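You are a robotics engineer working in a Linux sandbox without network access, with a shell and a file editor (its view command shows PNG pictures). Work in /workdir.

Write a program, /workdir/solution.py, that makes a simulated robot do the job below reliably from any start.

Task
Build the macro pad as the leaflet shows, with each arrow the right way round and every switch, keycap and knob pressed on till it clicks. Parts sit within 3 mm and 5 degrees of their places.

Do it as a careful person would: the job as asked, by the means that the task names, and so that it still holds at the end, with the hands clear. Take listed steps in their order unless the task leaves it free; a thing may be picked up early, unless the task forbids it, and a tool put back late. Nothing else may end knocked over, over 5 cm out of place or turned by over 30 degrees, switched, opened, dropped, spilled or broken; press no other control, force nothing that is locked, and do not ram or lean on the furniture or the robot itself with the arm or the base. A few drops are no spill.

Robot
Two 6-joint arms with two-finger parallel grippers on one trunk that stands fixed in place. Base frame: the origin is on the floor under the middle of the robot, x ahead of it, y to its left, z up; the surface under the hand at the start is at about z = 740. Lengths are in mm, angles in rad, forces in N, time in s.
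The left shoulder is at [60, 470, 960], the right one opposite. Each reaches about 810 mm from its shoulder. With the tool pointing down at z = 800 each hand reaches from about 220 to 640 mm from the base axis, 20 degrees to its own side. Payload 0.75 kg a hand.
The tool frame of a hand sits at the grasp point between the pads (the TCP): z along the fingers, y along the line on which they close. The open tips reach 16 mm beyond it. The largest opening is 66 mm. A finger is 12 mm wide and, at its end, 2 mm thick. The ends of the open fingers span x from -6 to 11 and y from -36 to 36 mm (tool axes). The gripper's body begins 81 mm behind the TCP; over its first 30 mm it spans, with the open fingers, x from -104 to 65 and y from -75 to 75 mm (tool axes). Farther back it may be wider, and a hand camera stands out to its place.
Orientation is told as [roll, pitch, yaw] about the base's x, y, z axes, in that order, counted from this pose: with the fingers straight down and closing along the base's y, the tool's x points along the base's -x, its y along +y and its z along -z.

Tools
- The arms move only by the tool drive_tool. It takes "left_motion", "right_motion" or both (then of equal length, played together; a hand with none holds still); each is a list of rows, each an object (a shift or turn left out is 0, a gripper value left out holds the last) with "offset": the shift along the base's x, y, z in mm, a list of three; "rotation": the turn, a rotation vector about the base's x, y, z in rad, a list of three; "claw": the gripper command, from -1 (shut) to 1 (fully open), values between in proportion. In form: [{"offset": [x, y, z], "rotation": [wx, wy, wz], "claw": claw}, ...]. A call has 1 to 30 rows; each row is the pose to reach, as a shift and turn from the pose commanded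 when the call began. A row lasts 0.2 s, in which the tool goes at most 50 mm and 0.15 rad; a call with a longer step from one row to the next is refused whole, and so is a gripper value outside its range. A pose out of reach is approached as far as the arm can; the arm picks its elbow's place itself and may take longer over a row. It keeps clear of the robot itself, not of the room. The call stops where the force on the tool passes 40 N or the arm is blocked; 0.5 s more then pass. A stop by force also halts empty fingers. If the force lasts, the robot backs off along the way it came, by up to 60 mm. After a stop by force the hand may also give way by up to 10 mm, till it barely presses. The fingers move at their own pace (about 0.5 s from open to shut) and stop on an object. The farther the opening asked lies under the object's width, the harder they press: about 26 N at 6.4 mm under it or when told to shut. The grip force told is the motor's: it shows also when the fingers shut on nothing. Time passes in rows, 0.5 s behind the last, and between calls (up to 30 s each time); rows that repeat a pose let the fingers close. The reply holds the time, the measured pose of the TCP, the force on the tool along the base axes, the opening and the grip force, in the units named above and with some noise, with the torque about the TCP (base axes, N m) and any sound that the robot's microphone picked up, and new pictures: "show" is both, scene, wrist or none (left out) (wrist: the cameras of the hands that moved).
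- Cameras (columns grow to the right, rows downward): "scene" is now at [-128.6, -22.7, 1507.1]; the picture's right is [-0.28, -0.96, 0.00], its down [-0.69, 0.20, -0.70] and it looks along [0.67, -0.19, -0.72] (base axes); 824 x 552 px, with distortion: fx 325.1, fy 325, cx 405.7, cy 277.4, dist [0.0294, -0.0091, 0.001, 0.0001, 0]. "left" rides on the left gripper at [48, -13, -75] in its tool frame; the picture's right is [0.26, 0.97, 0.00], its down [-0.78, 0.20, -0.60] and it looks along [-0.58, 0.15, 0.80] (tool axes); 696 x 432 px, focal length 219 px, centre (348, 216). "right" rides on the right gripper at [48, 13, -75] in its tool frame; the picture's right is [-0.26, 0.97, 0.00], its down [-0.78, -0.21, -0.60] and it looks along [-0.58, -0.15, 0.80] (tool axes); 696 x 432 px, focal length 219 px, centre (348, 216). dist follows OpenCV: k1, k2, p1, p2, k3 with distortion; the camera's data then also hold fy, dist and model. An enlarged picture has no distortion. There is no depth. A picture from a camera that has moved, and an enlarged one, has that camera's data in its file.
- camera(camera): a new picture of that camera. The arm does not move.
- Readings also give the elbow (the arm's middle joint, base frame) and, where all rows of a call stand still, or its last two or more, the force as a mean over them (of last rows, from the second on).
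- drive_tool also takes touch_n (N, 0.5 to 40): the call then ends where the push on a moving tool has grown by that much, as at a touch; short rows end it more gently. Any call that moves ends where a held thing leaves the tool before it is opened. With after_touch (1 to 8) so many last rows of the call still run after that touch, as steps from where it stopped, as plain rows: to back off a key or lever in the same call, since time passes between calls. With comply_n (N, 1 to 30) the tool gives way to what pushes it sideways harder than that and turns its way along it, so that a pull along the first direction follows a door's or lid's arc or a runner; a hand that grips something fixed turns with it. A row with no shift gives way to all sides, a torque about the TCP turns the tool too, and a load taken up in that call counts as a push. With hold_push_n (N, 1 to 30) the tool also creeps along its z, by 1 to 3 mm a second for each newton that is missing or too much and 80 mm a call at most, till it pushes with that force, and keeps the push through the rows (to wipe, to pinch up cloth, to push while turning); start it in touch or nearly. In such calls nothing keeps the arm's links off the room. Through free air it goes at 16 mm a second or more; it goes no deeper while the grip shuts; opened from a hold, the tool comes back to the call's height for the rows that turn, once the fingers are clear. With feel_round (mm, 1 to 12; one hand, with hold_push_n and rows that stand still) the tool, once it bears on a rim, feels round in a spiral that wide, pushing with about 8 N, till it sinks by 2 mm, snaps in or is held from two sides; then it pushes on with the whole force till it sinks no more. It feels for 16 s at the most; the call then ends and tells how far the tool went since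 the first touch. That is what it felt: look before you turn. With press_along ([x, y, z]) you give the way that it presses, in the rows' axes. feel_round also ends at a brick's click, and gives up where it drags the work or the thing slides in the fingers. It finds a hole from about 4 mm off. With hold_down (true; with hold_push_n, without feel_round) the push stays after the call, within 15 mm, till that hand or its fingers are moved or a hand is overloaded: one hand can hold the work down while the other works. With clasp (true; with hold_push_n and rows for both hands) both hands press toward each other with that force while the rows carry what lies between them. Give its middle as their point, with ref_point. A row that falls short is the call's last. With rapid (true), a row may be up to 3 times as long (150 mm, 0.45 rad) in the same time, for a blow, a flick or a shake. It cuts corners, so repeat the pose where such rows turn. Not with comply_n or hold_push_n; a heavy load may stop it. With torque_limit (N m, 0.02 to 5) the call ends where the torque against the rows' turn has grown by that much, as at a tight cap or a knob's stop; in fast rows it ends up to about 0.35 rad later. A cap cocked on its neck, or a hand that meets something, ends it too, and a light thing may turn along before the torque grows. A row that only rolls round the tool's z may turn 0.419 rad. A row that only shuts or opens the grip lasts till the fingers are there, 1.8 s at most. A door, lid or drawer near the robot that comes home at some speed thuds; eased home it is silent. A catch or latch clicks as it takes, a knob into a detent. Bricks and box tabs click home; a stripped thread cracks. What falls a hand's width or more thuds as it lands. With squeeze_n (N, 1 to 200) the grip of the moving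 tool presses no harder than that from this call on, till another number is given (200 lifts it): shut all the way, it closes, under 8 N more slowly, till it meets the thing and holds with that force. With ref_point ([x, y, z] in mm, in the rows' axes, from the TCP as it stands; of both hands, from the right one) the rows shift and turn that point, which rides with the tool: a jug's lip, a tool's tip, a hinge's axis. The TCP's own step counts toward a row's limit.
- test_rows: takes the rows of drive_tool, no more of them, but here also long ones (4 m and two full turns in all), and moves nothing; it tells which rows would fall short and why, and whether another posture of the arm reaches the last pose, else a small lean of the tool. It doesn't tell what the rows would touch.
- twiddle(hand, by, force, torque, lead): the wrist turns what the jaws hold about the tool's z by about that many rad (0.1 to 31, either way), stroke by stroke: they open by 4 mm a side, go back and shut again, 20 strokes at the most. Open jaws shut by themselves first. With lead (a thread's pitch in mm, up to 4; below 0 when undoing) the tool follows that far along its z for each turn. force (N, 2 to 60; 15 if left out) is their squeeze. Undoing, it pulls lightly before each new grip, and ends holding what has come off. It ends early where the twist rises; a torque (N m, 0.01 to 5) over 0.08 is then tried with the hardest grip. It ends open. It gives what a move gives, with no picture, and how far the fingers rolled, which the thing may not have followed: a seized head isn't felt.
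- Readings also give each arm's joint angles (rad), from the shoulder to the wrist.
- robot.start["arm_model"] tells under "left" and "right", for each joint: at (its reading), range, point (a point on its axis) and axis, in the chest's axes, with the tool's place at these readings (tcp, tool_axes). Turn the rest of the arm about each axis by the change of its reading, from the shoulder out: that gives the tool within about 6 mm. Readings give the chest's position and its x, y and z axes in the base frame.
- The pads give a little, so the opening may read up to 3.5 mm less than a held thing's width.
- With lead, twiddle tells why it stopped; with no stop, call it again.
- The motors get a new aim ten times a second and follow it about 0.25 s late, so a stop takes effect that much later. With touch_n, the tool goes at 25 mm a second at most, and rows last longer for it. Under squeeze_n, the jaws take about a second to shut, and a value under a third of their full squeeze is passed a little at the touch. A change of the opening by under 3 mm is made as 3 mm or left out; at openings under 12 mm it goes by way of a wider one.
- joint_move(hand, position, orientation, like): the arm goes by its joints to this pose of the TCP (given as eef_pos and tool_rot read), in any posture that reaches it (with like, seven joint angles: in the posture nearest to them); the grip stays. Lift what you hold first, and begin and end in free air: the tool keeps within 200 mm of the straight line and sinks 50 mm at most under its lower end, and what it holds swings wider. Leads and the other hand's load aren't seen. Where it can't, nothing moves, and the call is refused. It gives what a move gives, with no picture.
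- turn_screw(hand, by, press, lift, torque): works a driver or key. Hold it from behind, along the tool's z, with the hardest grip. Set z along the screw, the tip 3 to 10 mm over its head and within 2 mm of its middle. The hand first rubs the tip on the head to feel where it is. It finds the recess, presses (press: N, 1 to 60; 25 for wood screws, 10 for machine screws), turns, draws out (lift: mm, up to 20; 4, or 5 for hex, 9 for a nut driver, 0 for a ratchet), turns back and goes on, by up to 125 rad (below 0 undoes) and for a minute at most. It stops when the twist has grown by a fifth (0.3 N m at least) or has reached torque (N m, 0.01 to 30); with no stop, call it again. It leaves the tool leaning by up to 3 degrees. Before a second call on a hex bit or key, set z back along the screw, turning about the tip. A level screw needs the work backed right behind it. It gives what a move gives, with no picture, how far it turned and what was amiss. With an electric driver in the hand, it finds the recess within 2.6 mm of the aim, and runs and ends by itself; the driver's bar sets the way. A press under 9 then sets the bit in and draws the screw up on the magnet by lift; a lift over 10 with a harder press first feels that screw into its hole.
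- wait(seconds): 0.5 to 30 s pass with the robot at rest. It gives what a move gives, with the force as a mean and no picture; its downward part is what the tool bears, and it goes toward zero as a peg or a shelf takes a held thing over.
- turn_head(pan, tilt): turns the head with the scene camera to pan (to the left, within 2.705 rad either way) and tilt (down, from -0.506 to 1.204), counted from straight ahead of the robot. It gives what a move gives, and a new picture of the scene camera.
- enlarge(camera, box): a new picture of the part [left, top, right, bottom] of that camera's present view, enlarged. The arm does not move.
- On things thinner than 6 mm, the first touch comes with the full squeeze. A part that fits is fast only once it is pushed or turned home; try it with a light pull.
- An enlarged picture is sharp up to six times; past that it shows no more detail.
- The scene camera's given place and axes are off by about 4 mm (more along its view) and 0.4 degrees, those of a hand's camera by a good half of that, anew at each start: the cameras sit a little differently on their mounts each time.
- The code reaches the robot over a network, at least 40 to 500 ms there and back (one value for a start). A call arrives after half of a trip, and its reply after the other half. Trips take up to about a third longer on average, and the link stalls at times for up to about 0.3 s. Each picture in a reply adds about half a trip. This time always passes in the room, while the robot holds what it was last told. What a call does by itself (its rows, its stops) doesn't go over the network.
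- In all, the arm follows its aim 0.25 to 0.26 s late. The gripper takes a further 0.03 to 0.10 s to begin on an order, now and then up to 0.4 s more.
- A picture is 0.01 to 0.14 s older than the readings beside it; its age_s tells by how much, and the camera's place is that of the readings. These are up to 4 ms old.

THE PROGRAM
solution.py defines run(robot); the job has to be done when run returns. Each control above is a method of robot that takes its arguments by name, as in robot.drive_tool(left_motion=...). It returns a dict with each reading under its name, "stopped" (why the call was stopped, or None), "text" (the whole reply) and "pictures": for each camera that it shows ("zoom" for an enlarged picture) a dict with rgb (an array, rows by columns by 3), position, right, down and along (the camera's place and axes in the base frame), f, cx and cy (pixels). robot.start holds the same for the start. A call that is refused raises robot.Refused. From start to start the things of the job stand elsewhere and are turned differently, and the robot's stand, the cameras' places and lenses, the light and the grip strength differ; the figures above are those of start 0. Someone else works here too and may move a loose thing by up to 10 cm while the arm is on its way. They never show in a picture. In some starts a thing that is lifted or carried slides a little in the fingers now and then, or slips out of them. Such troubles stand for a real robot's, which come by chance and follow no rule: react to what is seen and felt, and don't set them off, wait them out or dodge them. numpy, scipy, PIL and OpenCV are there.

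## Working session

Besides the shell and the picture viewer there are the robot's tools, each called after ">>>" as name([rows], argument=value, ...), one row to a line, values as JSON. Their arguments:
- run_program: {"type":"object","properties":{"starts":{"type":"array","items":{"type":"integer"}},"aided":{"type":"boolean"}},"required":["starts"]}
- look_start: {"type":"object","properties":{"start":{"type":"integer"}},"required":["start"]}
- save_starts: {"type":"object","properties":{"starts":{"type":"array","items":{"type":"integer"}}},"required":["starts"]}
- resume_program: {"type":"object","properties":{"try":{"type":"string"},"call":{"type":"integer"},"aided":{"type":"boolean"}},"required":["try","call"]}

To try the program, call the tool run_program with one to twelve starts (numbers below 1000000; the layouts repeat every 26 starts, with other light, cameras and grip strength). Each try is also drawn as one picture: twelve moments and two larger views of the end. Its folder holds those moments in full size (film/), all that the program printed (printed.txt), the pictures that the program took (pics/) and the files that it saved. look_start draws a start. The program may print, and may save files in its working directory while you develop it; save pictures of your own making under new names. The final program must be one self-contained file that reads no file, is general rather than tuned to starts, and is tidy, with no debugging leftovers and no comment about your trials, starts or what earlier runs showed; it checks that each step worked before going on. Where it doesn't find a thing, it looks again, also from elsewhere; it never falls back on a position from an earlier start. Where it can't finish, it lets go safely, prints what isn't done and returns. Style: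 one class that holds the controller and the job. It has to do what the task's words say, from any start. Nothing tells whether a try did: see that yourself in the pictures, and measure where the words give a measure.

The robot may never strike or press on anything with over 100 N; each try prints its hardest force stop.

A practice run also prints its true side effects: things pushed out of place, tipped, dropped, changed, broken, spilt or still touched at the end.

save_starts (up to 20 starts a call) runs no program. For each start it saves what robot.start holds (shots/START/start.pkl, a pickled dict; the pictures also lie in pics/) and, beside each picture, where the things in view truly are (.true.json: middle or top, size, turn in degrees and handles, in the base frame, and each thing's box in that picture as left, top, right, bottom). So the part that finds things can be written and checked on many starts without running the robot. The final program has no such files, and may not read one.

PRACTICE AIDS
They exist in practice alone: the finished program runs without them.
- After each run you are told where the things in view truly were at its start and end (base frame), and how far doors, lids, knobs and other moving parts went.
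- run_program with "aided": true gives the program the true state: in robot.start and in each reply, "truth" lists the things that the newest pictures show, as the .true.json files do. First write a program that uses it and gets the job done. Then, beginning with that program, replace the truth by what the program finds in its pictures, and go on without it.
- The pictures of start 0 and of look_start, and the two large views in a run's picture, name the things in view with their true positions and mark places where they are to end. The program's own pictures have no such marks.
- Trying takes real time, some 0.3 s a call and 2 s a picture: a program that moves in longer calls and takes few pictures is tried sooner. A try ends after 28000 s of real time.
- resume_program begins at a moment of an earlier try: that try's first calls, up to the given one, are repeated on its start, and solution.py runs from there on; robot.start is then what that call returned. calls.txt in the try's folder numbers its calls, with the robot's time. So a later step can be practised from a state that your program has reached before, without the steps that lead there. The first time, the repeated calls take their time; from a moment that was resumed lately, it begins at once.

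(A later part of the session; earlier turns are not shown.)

```bash
cd /workdir && ls && cat mk.sh && wc -l src/*.py xp.py
```

```text
__pycache__
base.py
dev.py
e1.py
e10.py
e11.py
e12.py
e13.py
e14.py
e15.py
e16.py
e17.py
e2.py
e3.py
e4.py
e5.py
e6.py
e7.py
e8.py
e9.py
lay.py
mk.sh
mont.py
pics
runs
shots
solution.py
src
start0
tmp
xp.py
#!/bin/bash
# mk.sh [stop expression on s] [checkpoint file]
cd /workdir
cat src/[a-z]_*.py xp.py > solution.py
if [ -n "$1" ]; then echo "XP.STOP=lambda s:$1" >> solution.py; fi
if [ -n "$2" ]; then echo "BLOBS=['$(base64 -w0 $2)']" >> solution.py; fi
python3 -m py_compile solution.py
   83 src/a_geom.py
  156 src/b_shapes.py
  244 src/c_fit.py
   62 src/d_arm.py
  154 src/e_scene.py
  111 src/f_plan.py
  398 src/m_core.py
  146 src/n_plan.py
  259 src/o_job.py
   79 xp.py
 1692 total
```

```bash
cd /workdir && cat src/a_geom.py src/b_shapes.py src/c_fit.py
```

```text
"""Builds the macro pad of the leaflet: board, plate, six switches, six keycaps, two knobs.

Lengths are in mm, angles in rad. A pose is a 4 x 4 matrix. A part's frame has its origin in the middle of its
underside, x to the leaflet's right, y to the leaflet's back and z up.
"""
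import itertools
from types import SimpleNamespace as Record

import cv2
import numpy as np
from scipy.spatial import ConvexHull
from scipy.spatial.transform import Rotation

TABLE = 740.0
UP = np.array([0.0, 0.0, 1.0])
DOWNWARD = np.diag([-1.0, 1.0, -1.0, 1.0])


# ---------------------------------------------------------------- poses

def pose(place=(0, 0, 0), turn=(0, 0, 0)):
    matrix = np.eye(4)
    matrix[:3, :3] = cv2.Rodrigues(np.asarray(turn, float))[0]
    matrix[:3, 3] = place
    return matrix


def flat(x, y, z, yaw=0.0):
    return pose((x, y, z), (0, 0, yaw))


def inverse(matrix):
    result = np.eye(4)
    result[:3, :3] = matrix[:3, :3].T
    result[:3, 3] = -matrix[:3, :3].T @ matrix[:3, 3]
    return result


def apply(matrix, points):
    return np.asarray(points, float) @ matrix[:3, :3].T + matrix[:3, 3]


def turn_of(matrix):
    return Rotation.from_matrix(matrix[:3, :3]).as_rotvec()


def yaw_of(matrix):
    return np.arctan2(matrix[1, 0] - matrix[0, 1], matrix[0, 0] + matrix[1, 1])


def tilt_of(matrix):
    return np.arccos(np.clip(matrix[2, 2], -1, 1))


def gap(start, end):
    """Shift and turn, along the base axes, that lead from one pose to another."""
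    return np.r_[end[:3, 3] - start[:3, 3], turn_of(end[:3, :3] @ start[:3, :3].T)]


def moved(matrix, step):
    """The pose after a shift and a turn about its own origin, both along the base axes."""
    result = pose(turn=step[3:] if len(step) > 3 else (0, 0, 0)) @ matrix
    result[:3, 3] = matrix[:3, 3] + step[:3]
    return result


def raised(matrix, height):
    return moved(matrix, height * UP)


def lever(offset):
    """Turns a small shift and turn of one point of a body into those of another point, this far away."""
    result = np.eye(6)
    result[:3, 3:] = np.cross(offset, np.eye(3))
    return result


def wrap(angle, period=2 * np.pi):
    return (angle + period / 2) % period - period / 2


def norm(vectors):
    return np.linalg.norm(vectors, axis=-1)


# ---------------------------------------------------------------- shapes of the parts and the fingers

CAP_TINTS = {"red": (1.12, -0.13), "orange": (0.61, -0.82), "yellow": (0.19, -1.42),
             "green": (-0.67, -0.59), "blue": (-0.38, 0.54), "purple": (0.4, 0.63)}
TINTS = {**CAP_TINTS, "gold": (0.24, -0.76), "case": (-0.19, 0.31), "board": (-0.6, -0.38), "grey": (0.04, -0.03)}
CUE_WEIGHTS = {"white": (0, 0.3, 0.7), "dark": (-0.4, -0.4, -0.2), "light": (0.3, 0.3, 0.4), "stem": (1.4, -0.7, -0.7),
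               "navy": (-1, 0, 1), "board": (-1, 1, 0), "stripe": (0.7, 0, 0.3), "gold": (0.5, 0.5, -1)}
CUES = ["any", *CUE_WEIGHTS, *CAP_TINTS]

CAP_MARKS = {"red": "dot", "orange": np.pi / 2, "yellow": "square", "green": np.pi, "blue": -np.pi / 2, "purple": 0.0}
KEY_SPOTS = [(x, y) for y in (13.5, -13.5) for x in (-46.0, -21.0, 4.0)]
KNOB_SPOTS = {"gold": (40.0, 13.5), "silver": (40.0, -13.5)}
CASE_FLOOR, CASE_RIM, BOARD_TOP, CAP_SEAT, KNOB_SEAT = 11.9, 20.6, 13.9, 23.3, 21.1
FINGERTIP = 16.0


def rectangle(width, depth, z, x=0.0, y=0.0):
    return np.array([[x + sx * width / 2, y + sy * depth / 2, z] for sx, sy in ((-1, -1), (1, -1), (1, 1), (-1, 1))])


def block(width, depth, bottom, top, x=0.0, y=0.0):
    return np.r_[rectangle(width, depth, bottom, x, y), rectangle(width, depth, top, x, y)]


def circle(radius, z, x=0.0, y=0.0, count=32):
    angles = np.arange(count) * 2 * np.pi / count
    return np.c_[x + radius * np.cos(angles), y + radius * np.sin(angles), np.full(count, z)]


def rounded(width, radius, z):
    angles = np.arange(4)[:, None] * np.pi / 2 + np.linspace(0, np.pi / 2, 4)
    middles = (width / 2 - radius) * np.array([[1, 1], [-1, 1], [-1, -1], [1, -1]])
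    rim = middles[:, None] + radius * np.stack([np.cos(angles), np.sin(angles)], -1)
    return np.c_[rim.reshape(-1, 2), np.full(16, z)]


def planes_of(corners, margin=-0.12):
    planes = np.unique(ConvexHull(corners).equations.round(4), axis=0)
    return planes - [0, 0, 0, margin]


def placed(solids, frame):
    back = inverse(frame)
    return [planes @ back for planes in solids]


def make_shape(solids=(), outlines=(), loops=(), strokes=()):
    """Solids screen what is behind them; outlines of convex bodies, closed loops and open strokes are the edges."""
    corners, lines, hulls = [], [], []
    for kind, items in (("outline", outlines), ("loop", loops), ("stroke", strokes)):
        for points, cue in items:
            members = np.arange(len(points)) + len(corners)
            corners.extend(points)
            if kind == "outline":
                hulls.append((members, CUES.index(cue)))
            else:
                pairs = list(zip(members, np.roll(members, -1)))
                lines.extend((a, b, CUES.index(cue)) for a, b in (pairs if kind == "loop" else pairs[:-1]))
    return Record(corners=np.array(corners, float), lines=np.array(lines, int).reshape(-1, 3), outlines=hulls,
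                  solids=[planes_of(points) for points in solids])


def combined(members):
    """One shape from several, each given with its pose."""
    whole = Record(corners=np.zeros((0, 3)), lines=np.zeros((0, 3), int), outlines=[], solids=[])
    for shape, frame in members:
        first = len(whole.corners)
        whole.corners = np.r_[whole.corners, apply(frame, shape.corners)]
        whole.lines = np.r_[whole.lines, shape.lines + [first, first, 0]]
        whole.outlines += [(ring + first, cue) for ring, cue in shape.outlines]
        whole.solids += placed(shape.solids, frame)
    return whole


def plate_shape():
    body = block(124, 56, 0, 5)
    holes = [rectangle(14.5, 14.5, 5, *spot) for spot in KEY_SPOTS]
    holes += [rectangle(14, 14, 5, *spot) for spot in KNOB_SPOTS.values()]
    return make_shape([body], [], [(body[4:], "white")] + [(hole[::-1], "white") for hole in holes])


def board_shape():
    body = block(124, 56, 0, 2)
    cans = [block(12, 12, 2, 7, *spot) for spot in KNOB_SPOTS.values()]
    shafts = [np.r_[circle(3, 2, *spot, 12), circle(3, 18.6, *spot, 12)] for spot in KNOB_SPOTS.values()]
    return make_shape([body] + cans + shafts, [(body, "board")] + [(shaft, "any") for shaft in shafts],
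                      [(rectangle(14, 14, 2, *spot), "stripe") for spot in KEY_SPOTS]
                      + [(can[4:], "any") for can in cans] + [(shaft[12:], "any") for shaft in shafts])


def case_shape():
    long, wide, x, y, bevel, notch = 69.3, 35.3, 62.3, 28.3, 2.0, 15.0
    floor, rim, low = CASE_FLOOR, CASE_RIM, CASE_RIM - bevel
    bar = block(59.4, 4.5, 0, floor, 0, -wide - 2.25)
    solids = [block(2 * long, 2 * wide, 0, floor), bar]
    lines = []
    strokes = [([[notch, wide, floor], [-notch, wide, floor]], "navy"),
               ([[-notch, -wide, floor], [notch, -wide, floor]], "navy")]
    for sx in (1, -1):
        end = ((long, floor), (long, rim), (x + bevel, rim), (x, low), (x, floor))
        side = ((wide, floor), (wide, rim), (y + bevel, rim), (y, low), (y, floor))
        solids.append(np.array([[sx * a, b, z] for b in (-wide, wide) for a, z in end]))
        lines += [[[sx * a, -b, z], [sx * a, b, z]] for (a, z), (b, _) in zip(end[1:], side[1:])]
        strokes.append((sx * np.array([[long, -wide, 0], [long, wide, 0], [-long, wide, 0]]), "dark"))
        for sy in (1, -1):
            solids.append(np.array([[sx * a, sy * b, z] for a in (notch, long) for b, z in side]))
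            lines += [[[sx * notch, sy * b, z] for b, z in side], [[sx * long, sy * wide, z] for z in (0, rim)]]
            lines += [[[sx * notch, sy * b, z], [sx * a, sy * b, z]]
                      for a, b, z in ((long, wide, rim), (x, y, low), (x, y, floor))]
    return make_shape(solids, [(bar, "gold")], [], strokes + [(line, "any") for line in lines])


def switch_shape():
    foot = np.r_[rounded(14, 0.5, 0), rounded(14, 0.5, 5)]
    flange = block(15.6, 15.6, 5, 6)
    housing = np.r_[rounded(13.5, 1, 6), rounded(13.5, 1, 10.5), rounded(12.9, 0.7, 11.2), rounded(11.5, 0.05, 11.5)]
    stem = [block(4, 1.2, 11.5, 15.4), block(1.2, 4, 11.5, 15.4)]
    return make_shape([foot, flange, housing] + stem,
                      [(foot, "dark"), (flange, "dark"), (housing, "any")] + [(bar, "stem") for bar in stem])


def cap_shape(colour):
    top, mark = 11.2, CAP_MARKS[colour]
    body = np.r_[rounded(18, 2.4, 0), rounded(18, 2.4, 2), rounded(15.8, 2.4, top - 0.9), rounded(14, 1.5, top)]
    if mark == "dot":
        loop = (circle(3.3, top), "white")
    elif mark == "square":
        loop = (rectangle(6.4, 6.4, top), "dark")
    else:
        loop = (apply(flat(0, 0, top, mark), [[4, 0, 0], [-4, 4.4, 0], [-4, -4.4, 0]]), "white")
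    return make_shape([body], [(body, colour)], [loop])


def knob_shape():
    body = np.r_[circle(9.5, 0), circle(9.5, 14.9), circle(9.3, 15.4), circle(8.8, 15.6)]
    return make_shape([body], [(body, "any")], [(body[-32:], "any")])


def finger_points(points, side, opening):
    """Points of a finger, given as x, depth behind its tip's gripping edge and z, in the tool frame."""
    return np.asarray(points, float) * [1, side, 1] + [0, side * opening / 2, 0]


def fingertips_shape(opening):
    rim = [[-8.4, 2.0, -4], [-1.4, 0, 16], [8.5, 0, 16], [8.5, 1.4, 16], [12.7, 10.1, -4]]
    return make_shape(strokes=[(finger_points(rim, side, opening), "any") for side in (1, -1)])


def finger_solids(opening, margin):
    wedge = [[x, depth, z] for z, xs, depths in ((16, (-1.4, 8.5), (0, 1.4)), (-39, (-20.6, 20), (5.5, 24)))
             for x in xs for depth in depths]
    root = [[x, depth, z] for x, z in ((-24, -39), (20, -39), (27, -45), (28, -54), (20, -90), (-18, -90))
            for depth in (6.2, 27)]
    return [planes_of(finger_points(part, side, opening), margin) for side in (1, -1) for part in (wedge, root)]


# ---------------------------------------------------------------- pictures and edge fitting

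def view_of(picture):
    frame = np.eye(4)
    frame[:3, :3] = Rotation.from_matrix(np.c_[picture["right"], picture["down"], picture["along"]]).as_matrix()
    frame[:3, 3] = picture["position"]
    return Record(rgb=np.asarray(picture["rgb"]), frame=frame, f=float(picture["f"]),
                  middle=np.array([picture["cx"], picture["cy"]]) - 0.5, cues={}, screens=[])


def project(view, points):
    local = (np.asarray(points, float) - view.frame[:3, 3]) @ view.frame[:3, :3]
    return view.f * local[..., :2] / np.maximum(local[..., 2:], 1.0) + view.middle


def rays(view, pixels):
    pixels = np.asarray(pixels, float)
    return np.concatenate([(pixels - view.middle) / view.f, np.ones_like(pixels[..., :1])], -1) @ view.frame[:3, :3].T


def cropped(view, points, margin):
    """The part of a view round some points, with a margin in pixels."""
    pixels, size = project(view, points), np.array(view.rgb.shape[1::-1])
    left, top = np.clip(pixels.min(0) - margin, 0, size - 16).astype(int)
    right, bottom = np.clip(pixels.max(0) + margin, (left + 16, top + 16), size).astype(int)
    return Record(**{**vars(view), "rgb": view.rgb[top:bottom, left:right], "middle": view.middle - (left, top), "cues": {}})


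def stitched(views):
    """One view from several enlarged pictures of a camera that stood still."""
    f = min(view.f for view in views)
    spans = [(np.array([(0, 0), view.rgb.shape[1::-1]]) - view.middle) * f / view.f for view in views]
    middle = -np.min(spans, (0, 1))
    width, height = (np.max(spans, (0, 1)) + middle).astype(int)
    rgb = np.zeros((height, width, 3), np.uint8)
    for view in views:
        warp = np.c_[f / view.f * np.eye(2), middle - f / view.f * view.middle]
        cv2.warpAffine(view.rgb, warp, (width, height), rgb, borderMode=cv2.BORDER_TRANSPARENT)
    return Record(rgb=rgb, frame=views[0].frame, f=f, middle=middle, cues={}, screens=[])


def on_level(view, pixels, height):
    ray = rays(view, pixels)
    return view.frame[:3, 3] + ray * ((height - view.frame[2, 3]) / np.minimum(ray[..., 2:], -1e-3))


def inside(view, pixels, margin=0):
    rows, columns = view.rgb.shape[:2]
    return np.all((pixels >= margin) & (pixels <= [columns - 1 - margin, rows - 1 - margin]), axis=-1)


def hidden(points, eye, solids):
    """Which points are screened from the eye by one of the convex solids (given by their planes)."""
    result = np.zeros(len(points), bool)
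    for planes in solids:
        start = points @ planes[:, :3].T + planes[:, 3]
        slope = (planes[:, :3] @ eye + planes[:, 3]) - start
        cross = -start / np.where(np.abs(slope) < 1e-9, 1e-9, slope)
        enter = np.where(slope < 0, cross, 0).max(1)
        leave = np.where(slope >= 0, cross, 1).min(1)
        result |= np.maximum(enter, 0) < leave
    return result


def edge_points(view, shape, frame, spacing):
    """Visible points on a shape's edges, about `spacing` pixels apart; an edge's cue is higher on its left."""
    world = apply(frame, shape.corners)
    pixels = project(view, world)
    chains = [(shape.lines[:, :2], shape.lines[:, 2])] if len(shape.lines) else []
    for members, cue in shape.outlines:
        ring = members[cv2.convexHull(pixels[members].astype(np.float32), clockwise=True, returnPoints=False)[:, 0]]
        chains.append((np.c_[ring, np.roll(ring, -1)], np.full(len(ring), cue)))
    ends, cues = (np.concatenate(column) for column in zip(*chains))
    along = pixels[ends[:, 1]] - pixels[ends[:, 0]]
    length = np.minimum(norm(along), 2000)
    total = np.cumsum(length)
    marks = np.arange(spacing / 2, total[-1], spacing)
    which = np.searchsorted(total, marks)
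    share = 1 - (total[which] - marks) / length[which]
    ends, cues, along = ends[which], cues[which], along[which]
    local = shape.corners[ends[:, 0]] * (1 - share[:, None]) + shape.corners[ends[:, 1]] * share[:, None]
    world = apply(frame, local)
    eye = view.frame[:3, 3]
    keep = inside(view, project(view, world), 3) & ((world - eye) @ view.frame[:3, 2] > 20)
    keep[keep] = ~hidden(local[keep], apply(inverse(frame), eye), shape.solids)
    keep[keep] = ~hidden(world[keep], eye, view.screens)
    normal = np.c_[along[:, 1], -along[:, 0]] / norm(along)[:, None]
    return Record(local=local[keep], normal=normal[keep], cues=cues[keep], ends=ends[keep], share=share[keep])


def cue_image(view, cue, blur):
    """The picture as one cue sees it, in logarithmic units so that the light's strength drops out."""
    name = CUES[cue]
    if (name, blur) not in view.cues:
        smooth = cv2.GaussianBlur(view.rgb.astype(np.float32), (0, 0), blur)
        view.cues[name, blur] = cue_value(name, np.log(smooth + 14))
    return view.cues[name, blur]


def cue_value(name, logs):
    if name == "any":
        return logs
    if name in CAP_TINTS:
        tint = np.stack([logs[..., 0] - logs[..., 1], logs[..., 2] - logs[..., 1]], -1)
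        return -np.minimum(norm(tint - np.float32(CAP_TINTS[name])), 0.9)
    return logs @ np.float32(CUE_WEIGHTS[name])


def responses(view, pixels, normal, cues, offsets, blur):
    """Edge strength at the given offsets along each point's normal."""
    result = np.zeros((len(pixels), len(offsets)), np.float32)
    tangent = np.c_[-normal[:, 1], normal[:, 0]]
    half = max(1.0, blur)
    for cue in np.unique(cues):
        group = cues == cue
        image = cue_image(view, cue, blur)

        def profile(shift):
            line = pixels[group, None] + (offsets + shift)[None, :, None] * normal[group, None]
            spots = [(line + side * tangent[group, None]).astype(np.float32) for side in (-1.5 * half, 0, 1.5 * half)]
            return sum(cv2.remap(image, spot, None, cv2.INTER_LINEAR, borderMode=cv2.BORDER_REPLICATE)
                       for spot in spots) / 3

        if CUES[cue] == "stripe":
            wide = 1.5 * half + 1
            result[group] = profile(0) - np.maximum(profile(wide), profile(-wide))
        elif CUES[cue] == "any":
            result[group] = 0.6 * norm(profile(half) - profile(-half))
        else:
            result[group] = profile(half) - profile(-half)
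    return result


def find_edges(view, shape, frame, reach, spacing):
    """For each visible edge point, the four best edges of the picture within `reach` pixels along its normal."""
    points = edge_points(view, shape, frame, spacing)
    points.pixels = project(view, apply(frame, points.local))
    blur = 0.8 if reach < 7 else 1.5
    step = blur / 1.6
    offsets = step * np.arange(-int(reach / step) - 1, int(reach / step) + 2)
    strength = responses(view, points.pixels, points.normal, points.cues, offsets, blur)
    before, here, after = strength[:, :-2], strength[:, 1:-1], strength[:, 2:]
    peaks = np.where((here >= before) & (here > after) & (here > 0.02), here, 0)
    fine = offsets[1:-1] + step * 0.5 * (after - before) / np.maximum(2 * here - before - after, 1e-6)
    best = np.argsort(-peaks, axis=1)[:, :4]
    peaks = np.take_along_axis(peaks, best, 1)
    points.offsets = np.where(peaks > 0, np.take_along_axis(fine, best, 1), 99.0)
    points.merit = peaks / (peaks + 0.08) * np.sqrt(peaks / np.maximum(peaks[:, :1], 1e-6))
    return points


def match(view, points, frame, width):
    """Distance of each point to the edge that suits it best, and a weight that fades with that distance."""
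    shift = np.sum((project(view, apply(frame, points.local)) - points.pixels) * points.normal, 1)
    misses = points.offsets - shift[:, None]
    weights = points.merit / (1 + (misses / width) ** 2) ** 2
    best = np.argmax(weights, 1)[:, None]
    return np.take_along_axis(misses, best, 1)[:, 0], np.take_along_axis(weights, best, 1)[:, 0]


def pixel_slopes(view, points, frame):
    """How each point moves along its normal with a shift and a turn of the frame."""
    world = apply(frame, points.local)
    local = (world - view.frame[:3, 3]) @ view.frame[:3, :3]
    depth = local[:, 2:]
    slope = np.c_[points.normal, -np.sum(points.normal * local[:, :2] / depth, 1)] * view.f / depth
    slope = slope @ view.frame[:3, :3].T
    return np.c_[slope, np.cross(world - frame[:3, 3], slope)]


def fit(views, shape, start, spread, reaches=(12, 6, 3), prior=None):
    """Refines a pose on the edges in some views. `spread` is the prior's covariance, or its six deviations."""
    spread = np.asarray(spread, float)
    stiffness = np.linalg.inv(spread) if spread.ndim == 2 else np.diag(spread ** -2.0)
    prior = start if prior is None else prior
    frame, system = start, stiffness
    for reach in reaches:
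        found = [find_edges(view, shape, frame, reach, 4.0) for view in views]
        for width in np.geomspace(reach / 2, max(reach / 5, 0.9), 5):
            system, pull = stiffness.copy(), stiffness @ gap(frame, prior)
            for view, points in zip(views, found):
                miss, weight = match(view, points, frame, width)
                slopes = pixel_slopes(view, points, frame)
                weighted = slopes.T * (weight / (4 + 2 * width ** 2))
                system += weighted @ slopes
                pull += weighted @ miss
            frame = moved(frame, np.linalg.solve(system, pull))
    weights = np.concatenate([match(view, points, frame, 2.0)[1] for view, points in zip(views, found)])
    return Record(frame=frame, score=float(weights.mean()) if len(weights) > 12 else 0.0, count=len(weights),
                  firmness=system - stiffness, pull=stiffness @ gap(prior, frame))


def search(view, shape, starts, reach, coarse=3, keep=3):
    """Slides the edges of each starting pose over the picture; gives the best few poses, shifted sideways."""
    small = shrunk(view, coarse)
    span = int(reach / coarse) + 1
    size = 2 * span + 1
    results = []
    for start in starts:
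        points = edge_points(small, shape, start, 3.0)
        if len(points.cues) < 12:
            continue
        pixels = np.rint(project(small, apply(start, points.local))).astype(int)
        sectors = np.rint(np.arctan2(points.normal[:, 1], points.normal[:, 0]) * 8 / np.pi).astype(int) % 16
        votes = np.zeros((size, size), np.float32)
        for (column, row), cue, sector in zip(pixels, points.cues, sectors):
            votes += edge_map(small, cue, sector, span)[row:row + size, column:column + size]
        _, top, _, spot = cv2.minMaxLoc(votes)
        depth = (start[:3, 3] - view.frame[:3, 3]) @ view.frame[:3, 2]
        shift = view.frame[:3, :2] @ (np.array(spot) - span) * depth / small.f
        results.append((top / (len(pixels) + 10), moved(start, shift)))
    return [frame for _, frame in sorted(results, key=lambda result: -result[0])[:keep]]


def shrunk(view, factor):
    if ("shrunk", factor) not in view.cues:
        rgb = cv2.resize(view.rgb, None, fx=1 / factor, fy=1 / factor, interpolation=cv2.INTER_AREA)
        view.cues["shrunk", factor] = Record(rgb=rgb, frame=view.frame, f=view.f / factor, cues={},
                                             middle=(view.middle + 0.5) / factor - 0.5)
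    small = view.cues["shrunk", factor]
    small.screens = view.screens
    return small


def edge_map(view, cue, sector, border):
    """How well each pixel suits an edge of this cue whose normal points into one of 16 sectors."""
    key = ("map", cue, sector, border)
    if key not in view.cues:
        image = cue_image(view, cue, 0.7)
        right, down = np.cos(sector * np.pi / 8), np.sin(sector * np.pi / 8)
        slope_right, slope_down = (cv2.Sobel(image, cv2.CV_32F, *order) / 4 for order in ((1, 0), (0, 1)))
        across, along = right * slope_right + down * slope_down, right * slope_down - down * slope_right
        if CUES[cue] == "any":
            strength = 0.6 * (norm(across) - norm(along))
        elif CUES[cue] == "stripe":
            strength = 2 * (image - cv2.GaussianBlur(image, (0, 0), 2))
        else:
            strength = across - np.abs(along)
        strength = np.maximum(strength, 0)
        merit = cv2.GaussianBlur(cv2.dilate(strength / (strength + 0.15), np.ones((2, 2))), (0, 0), 0.7)
        view.cues[key] = np.pad(merit.astype(np.float32), border)
    return view.cues[key]
```

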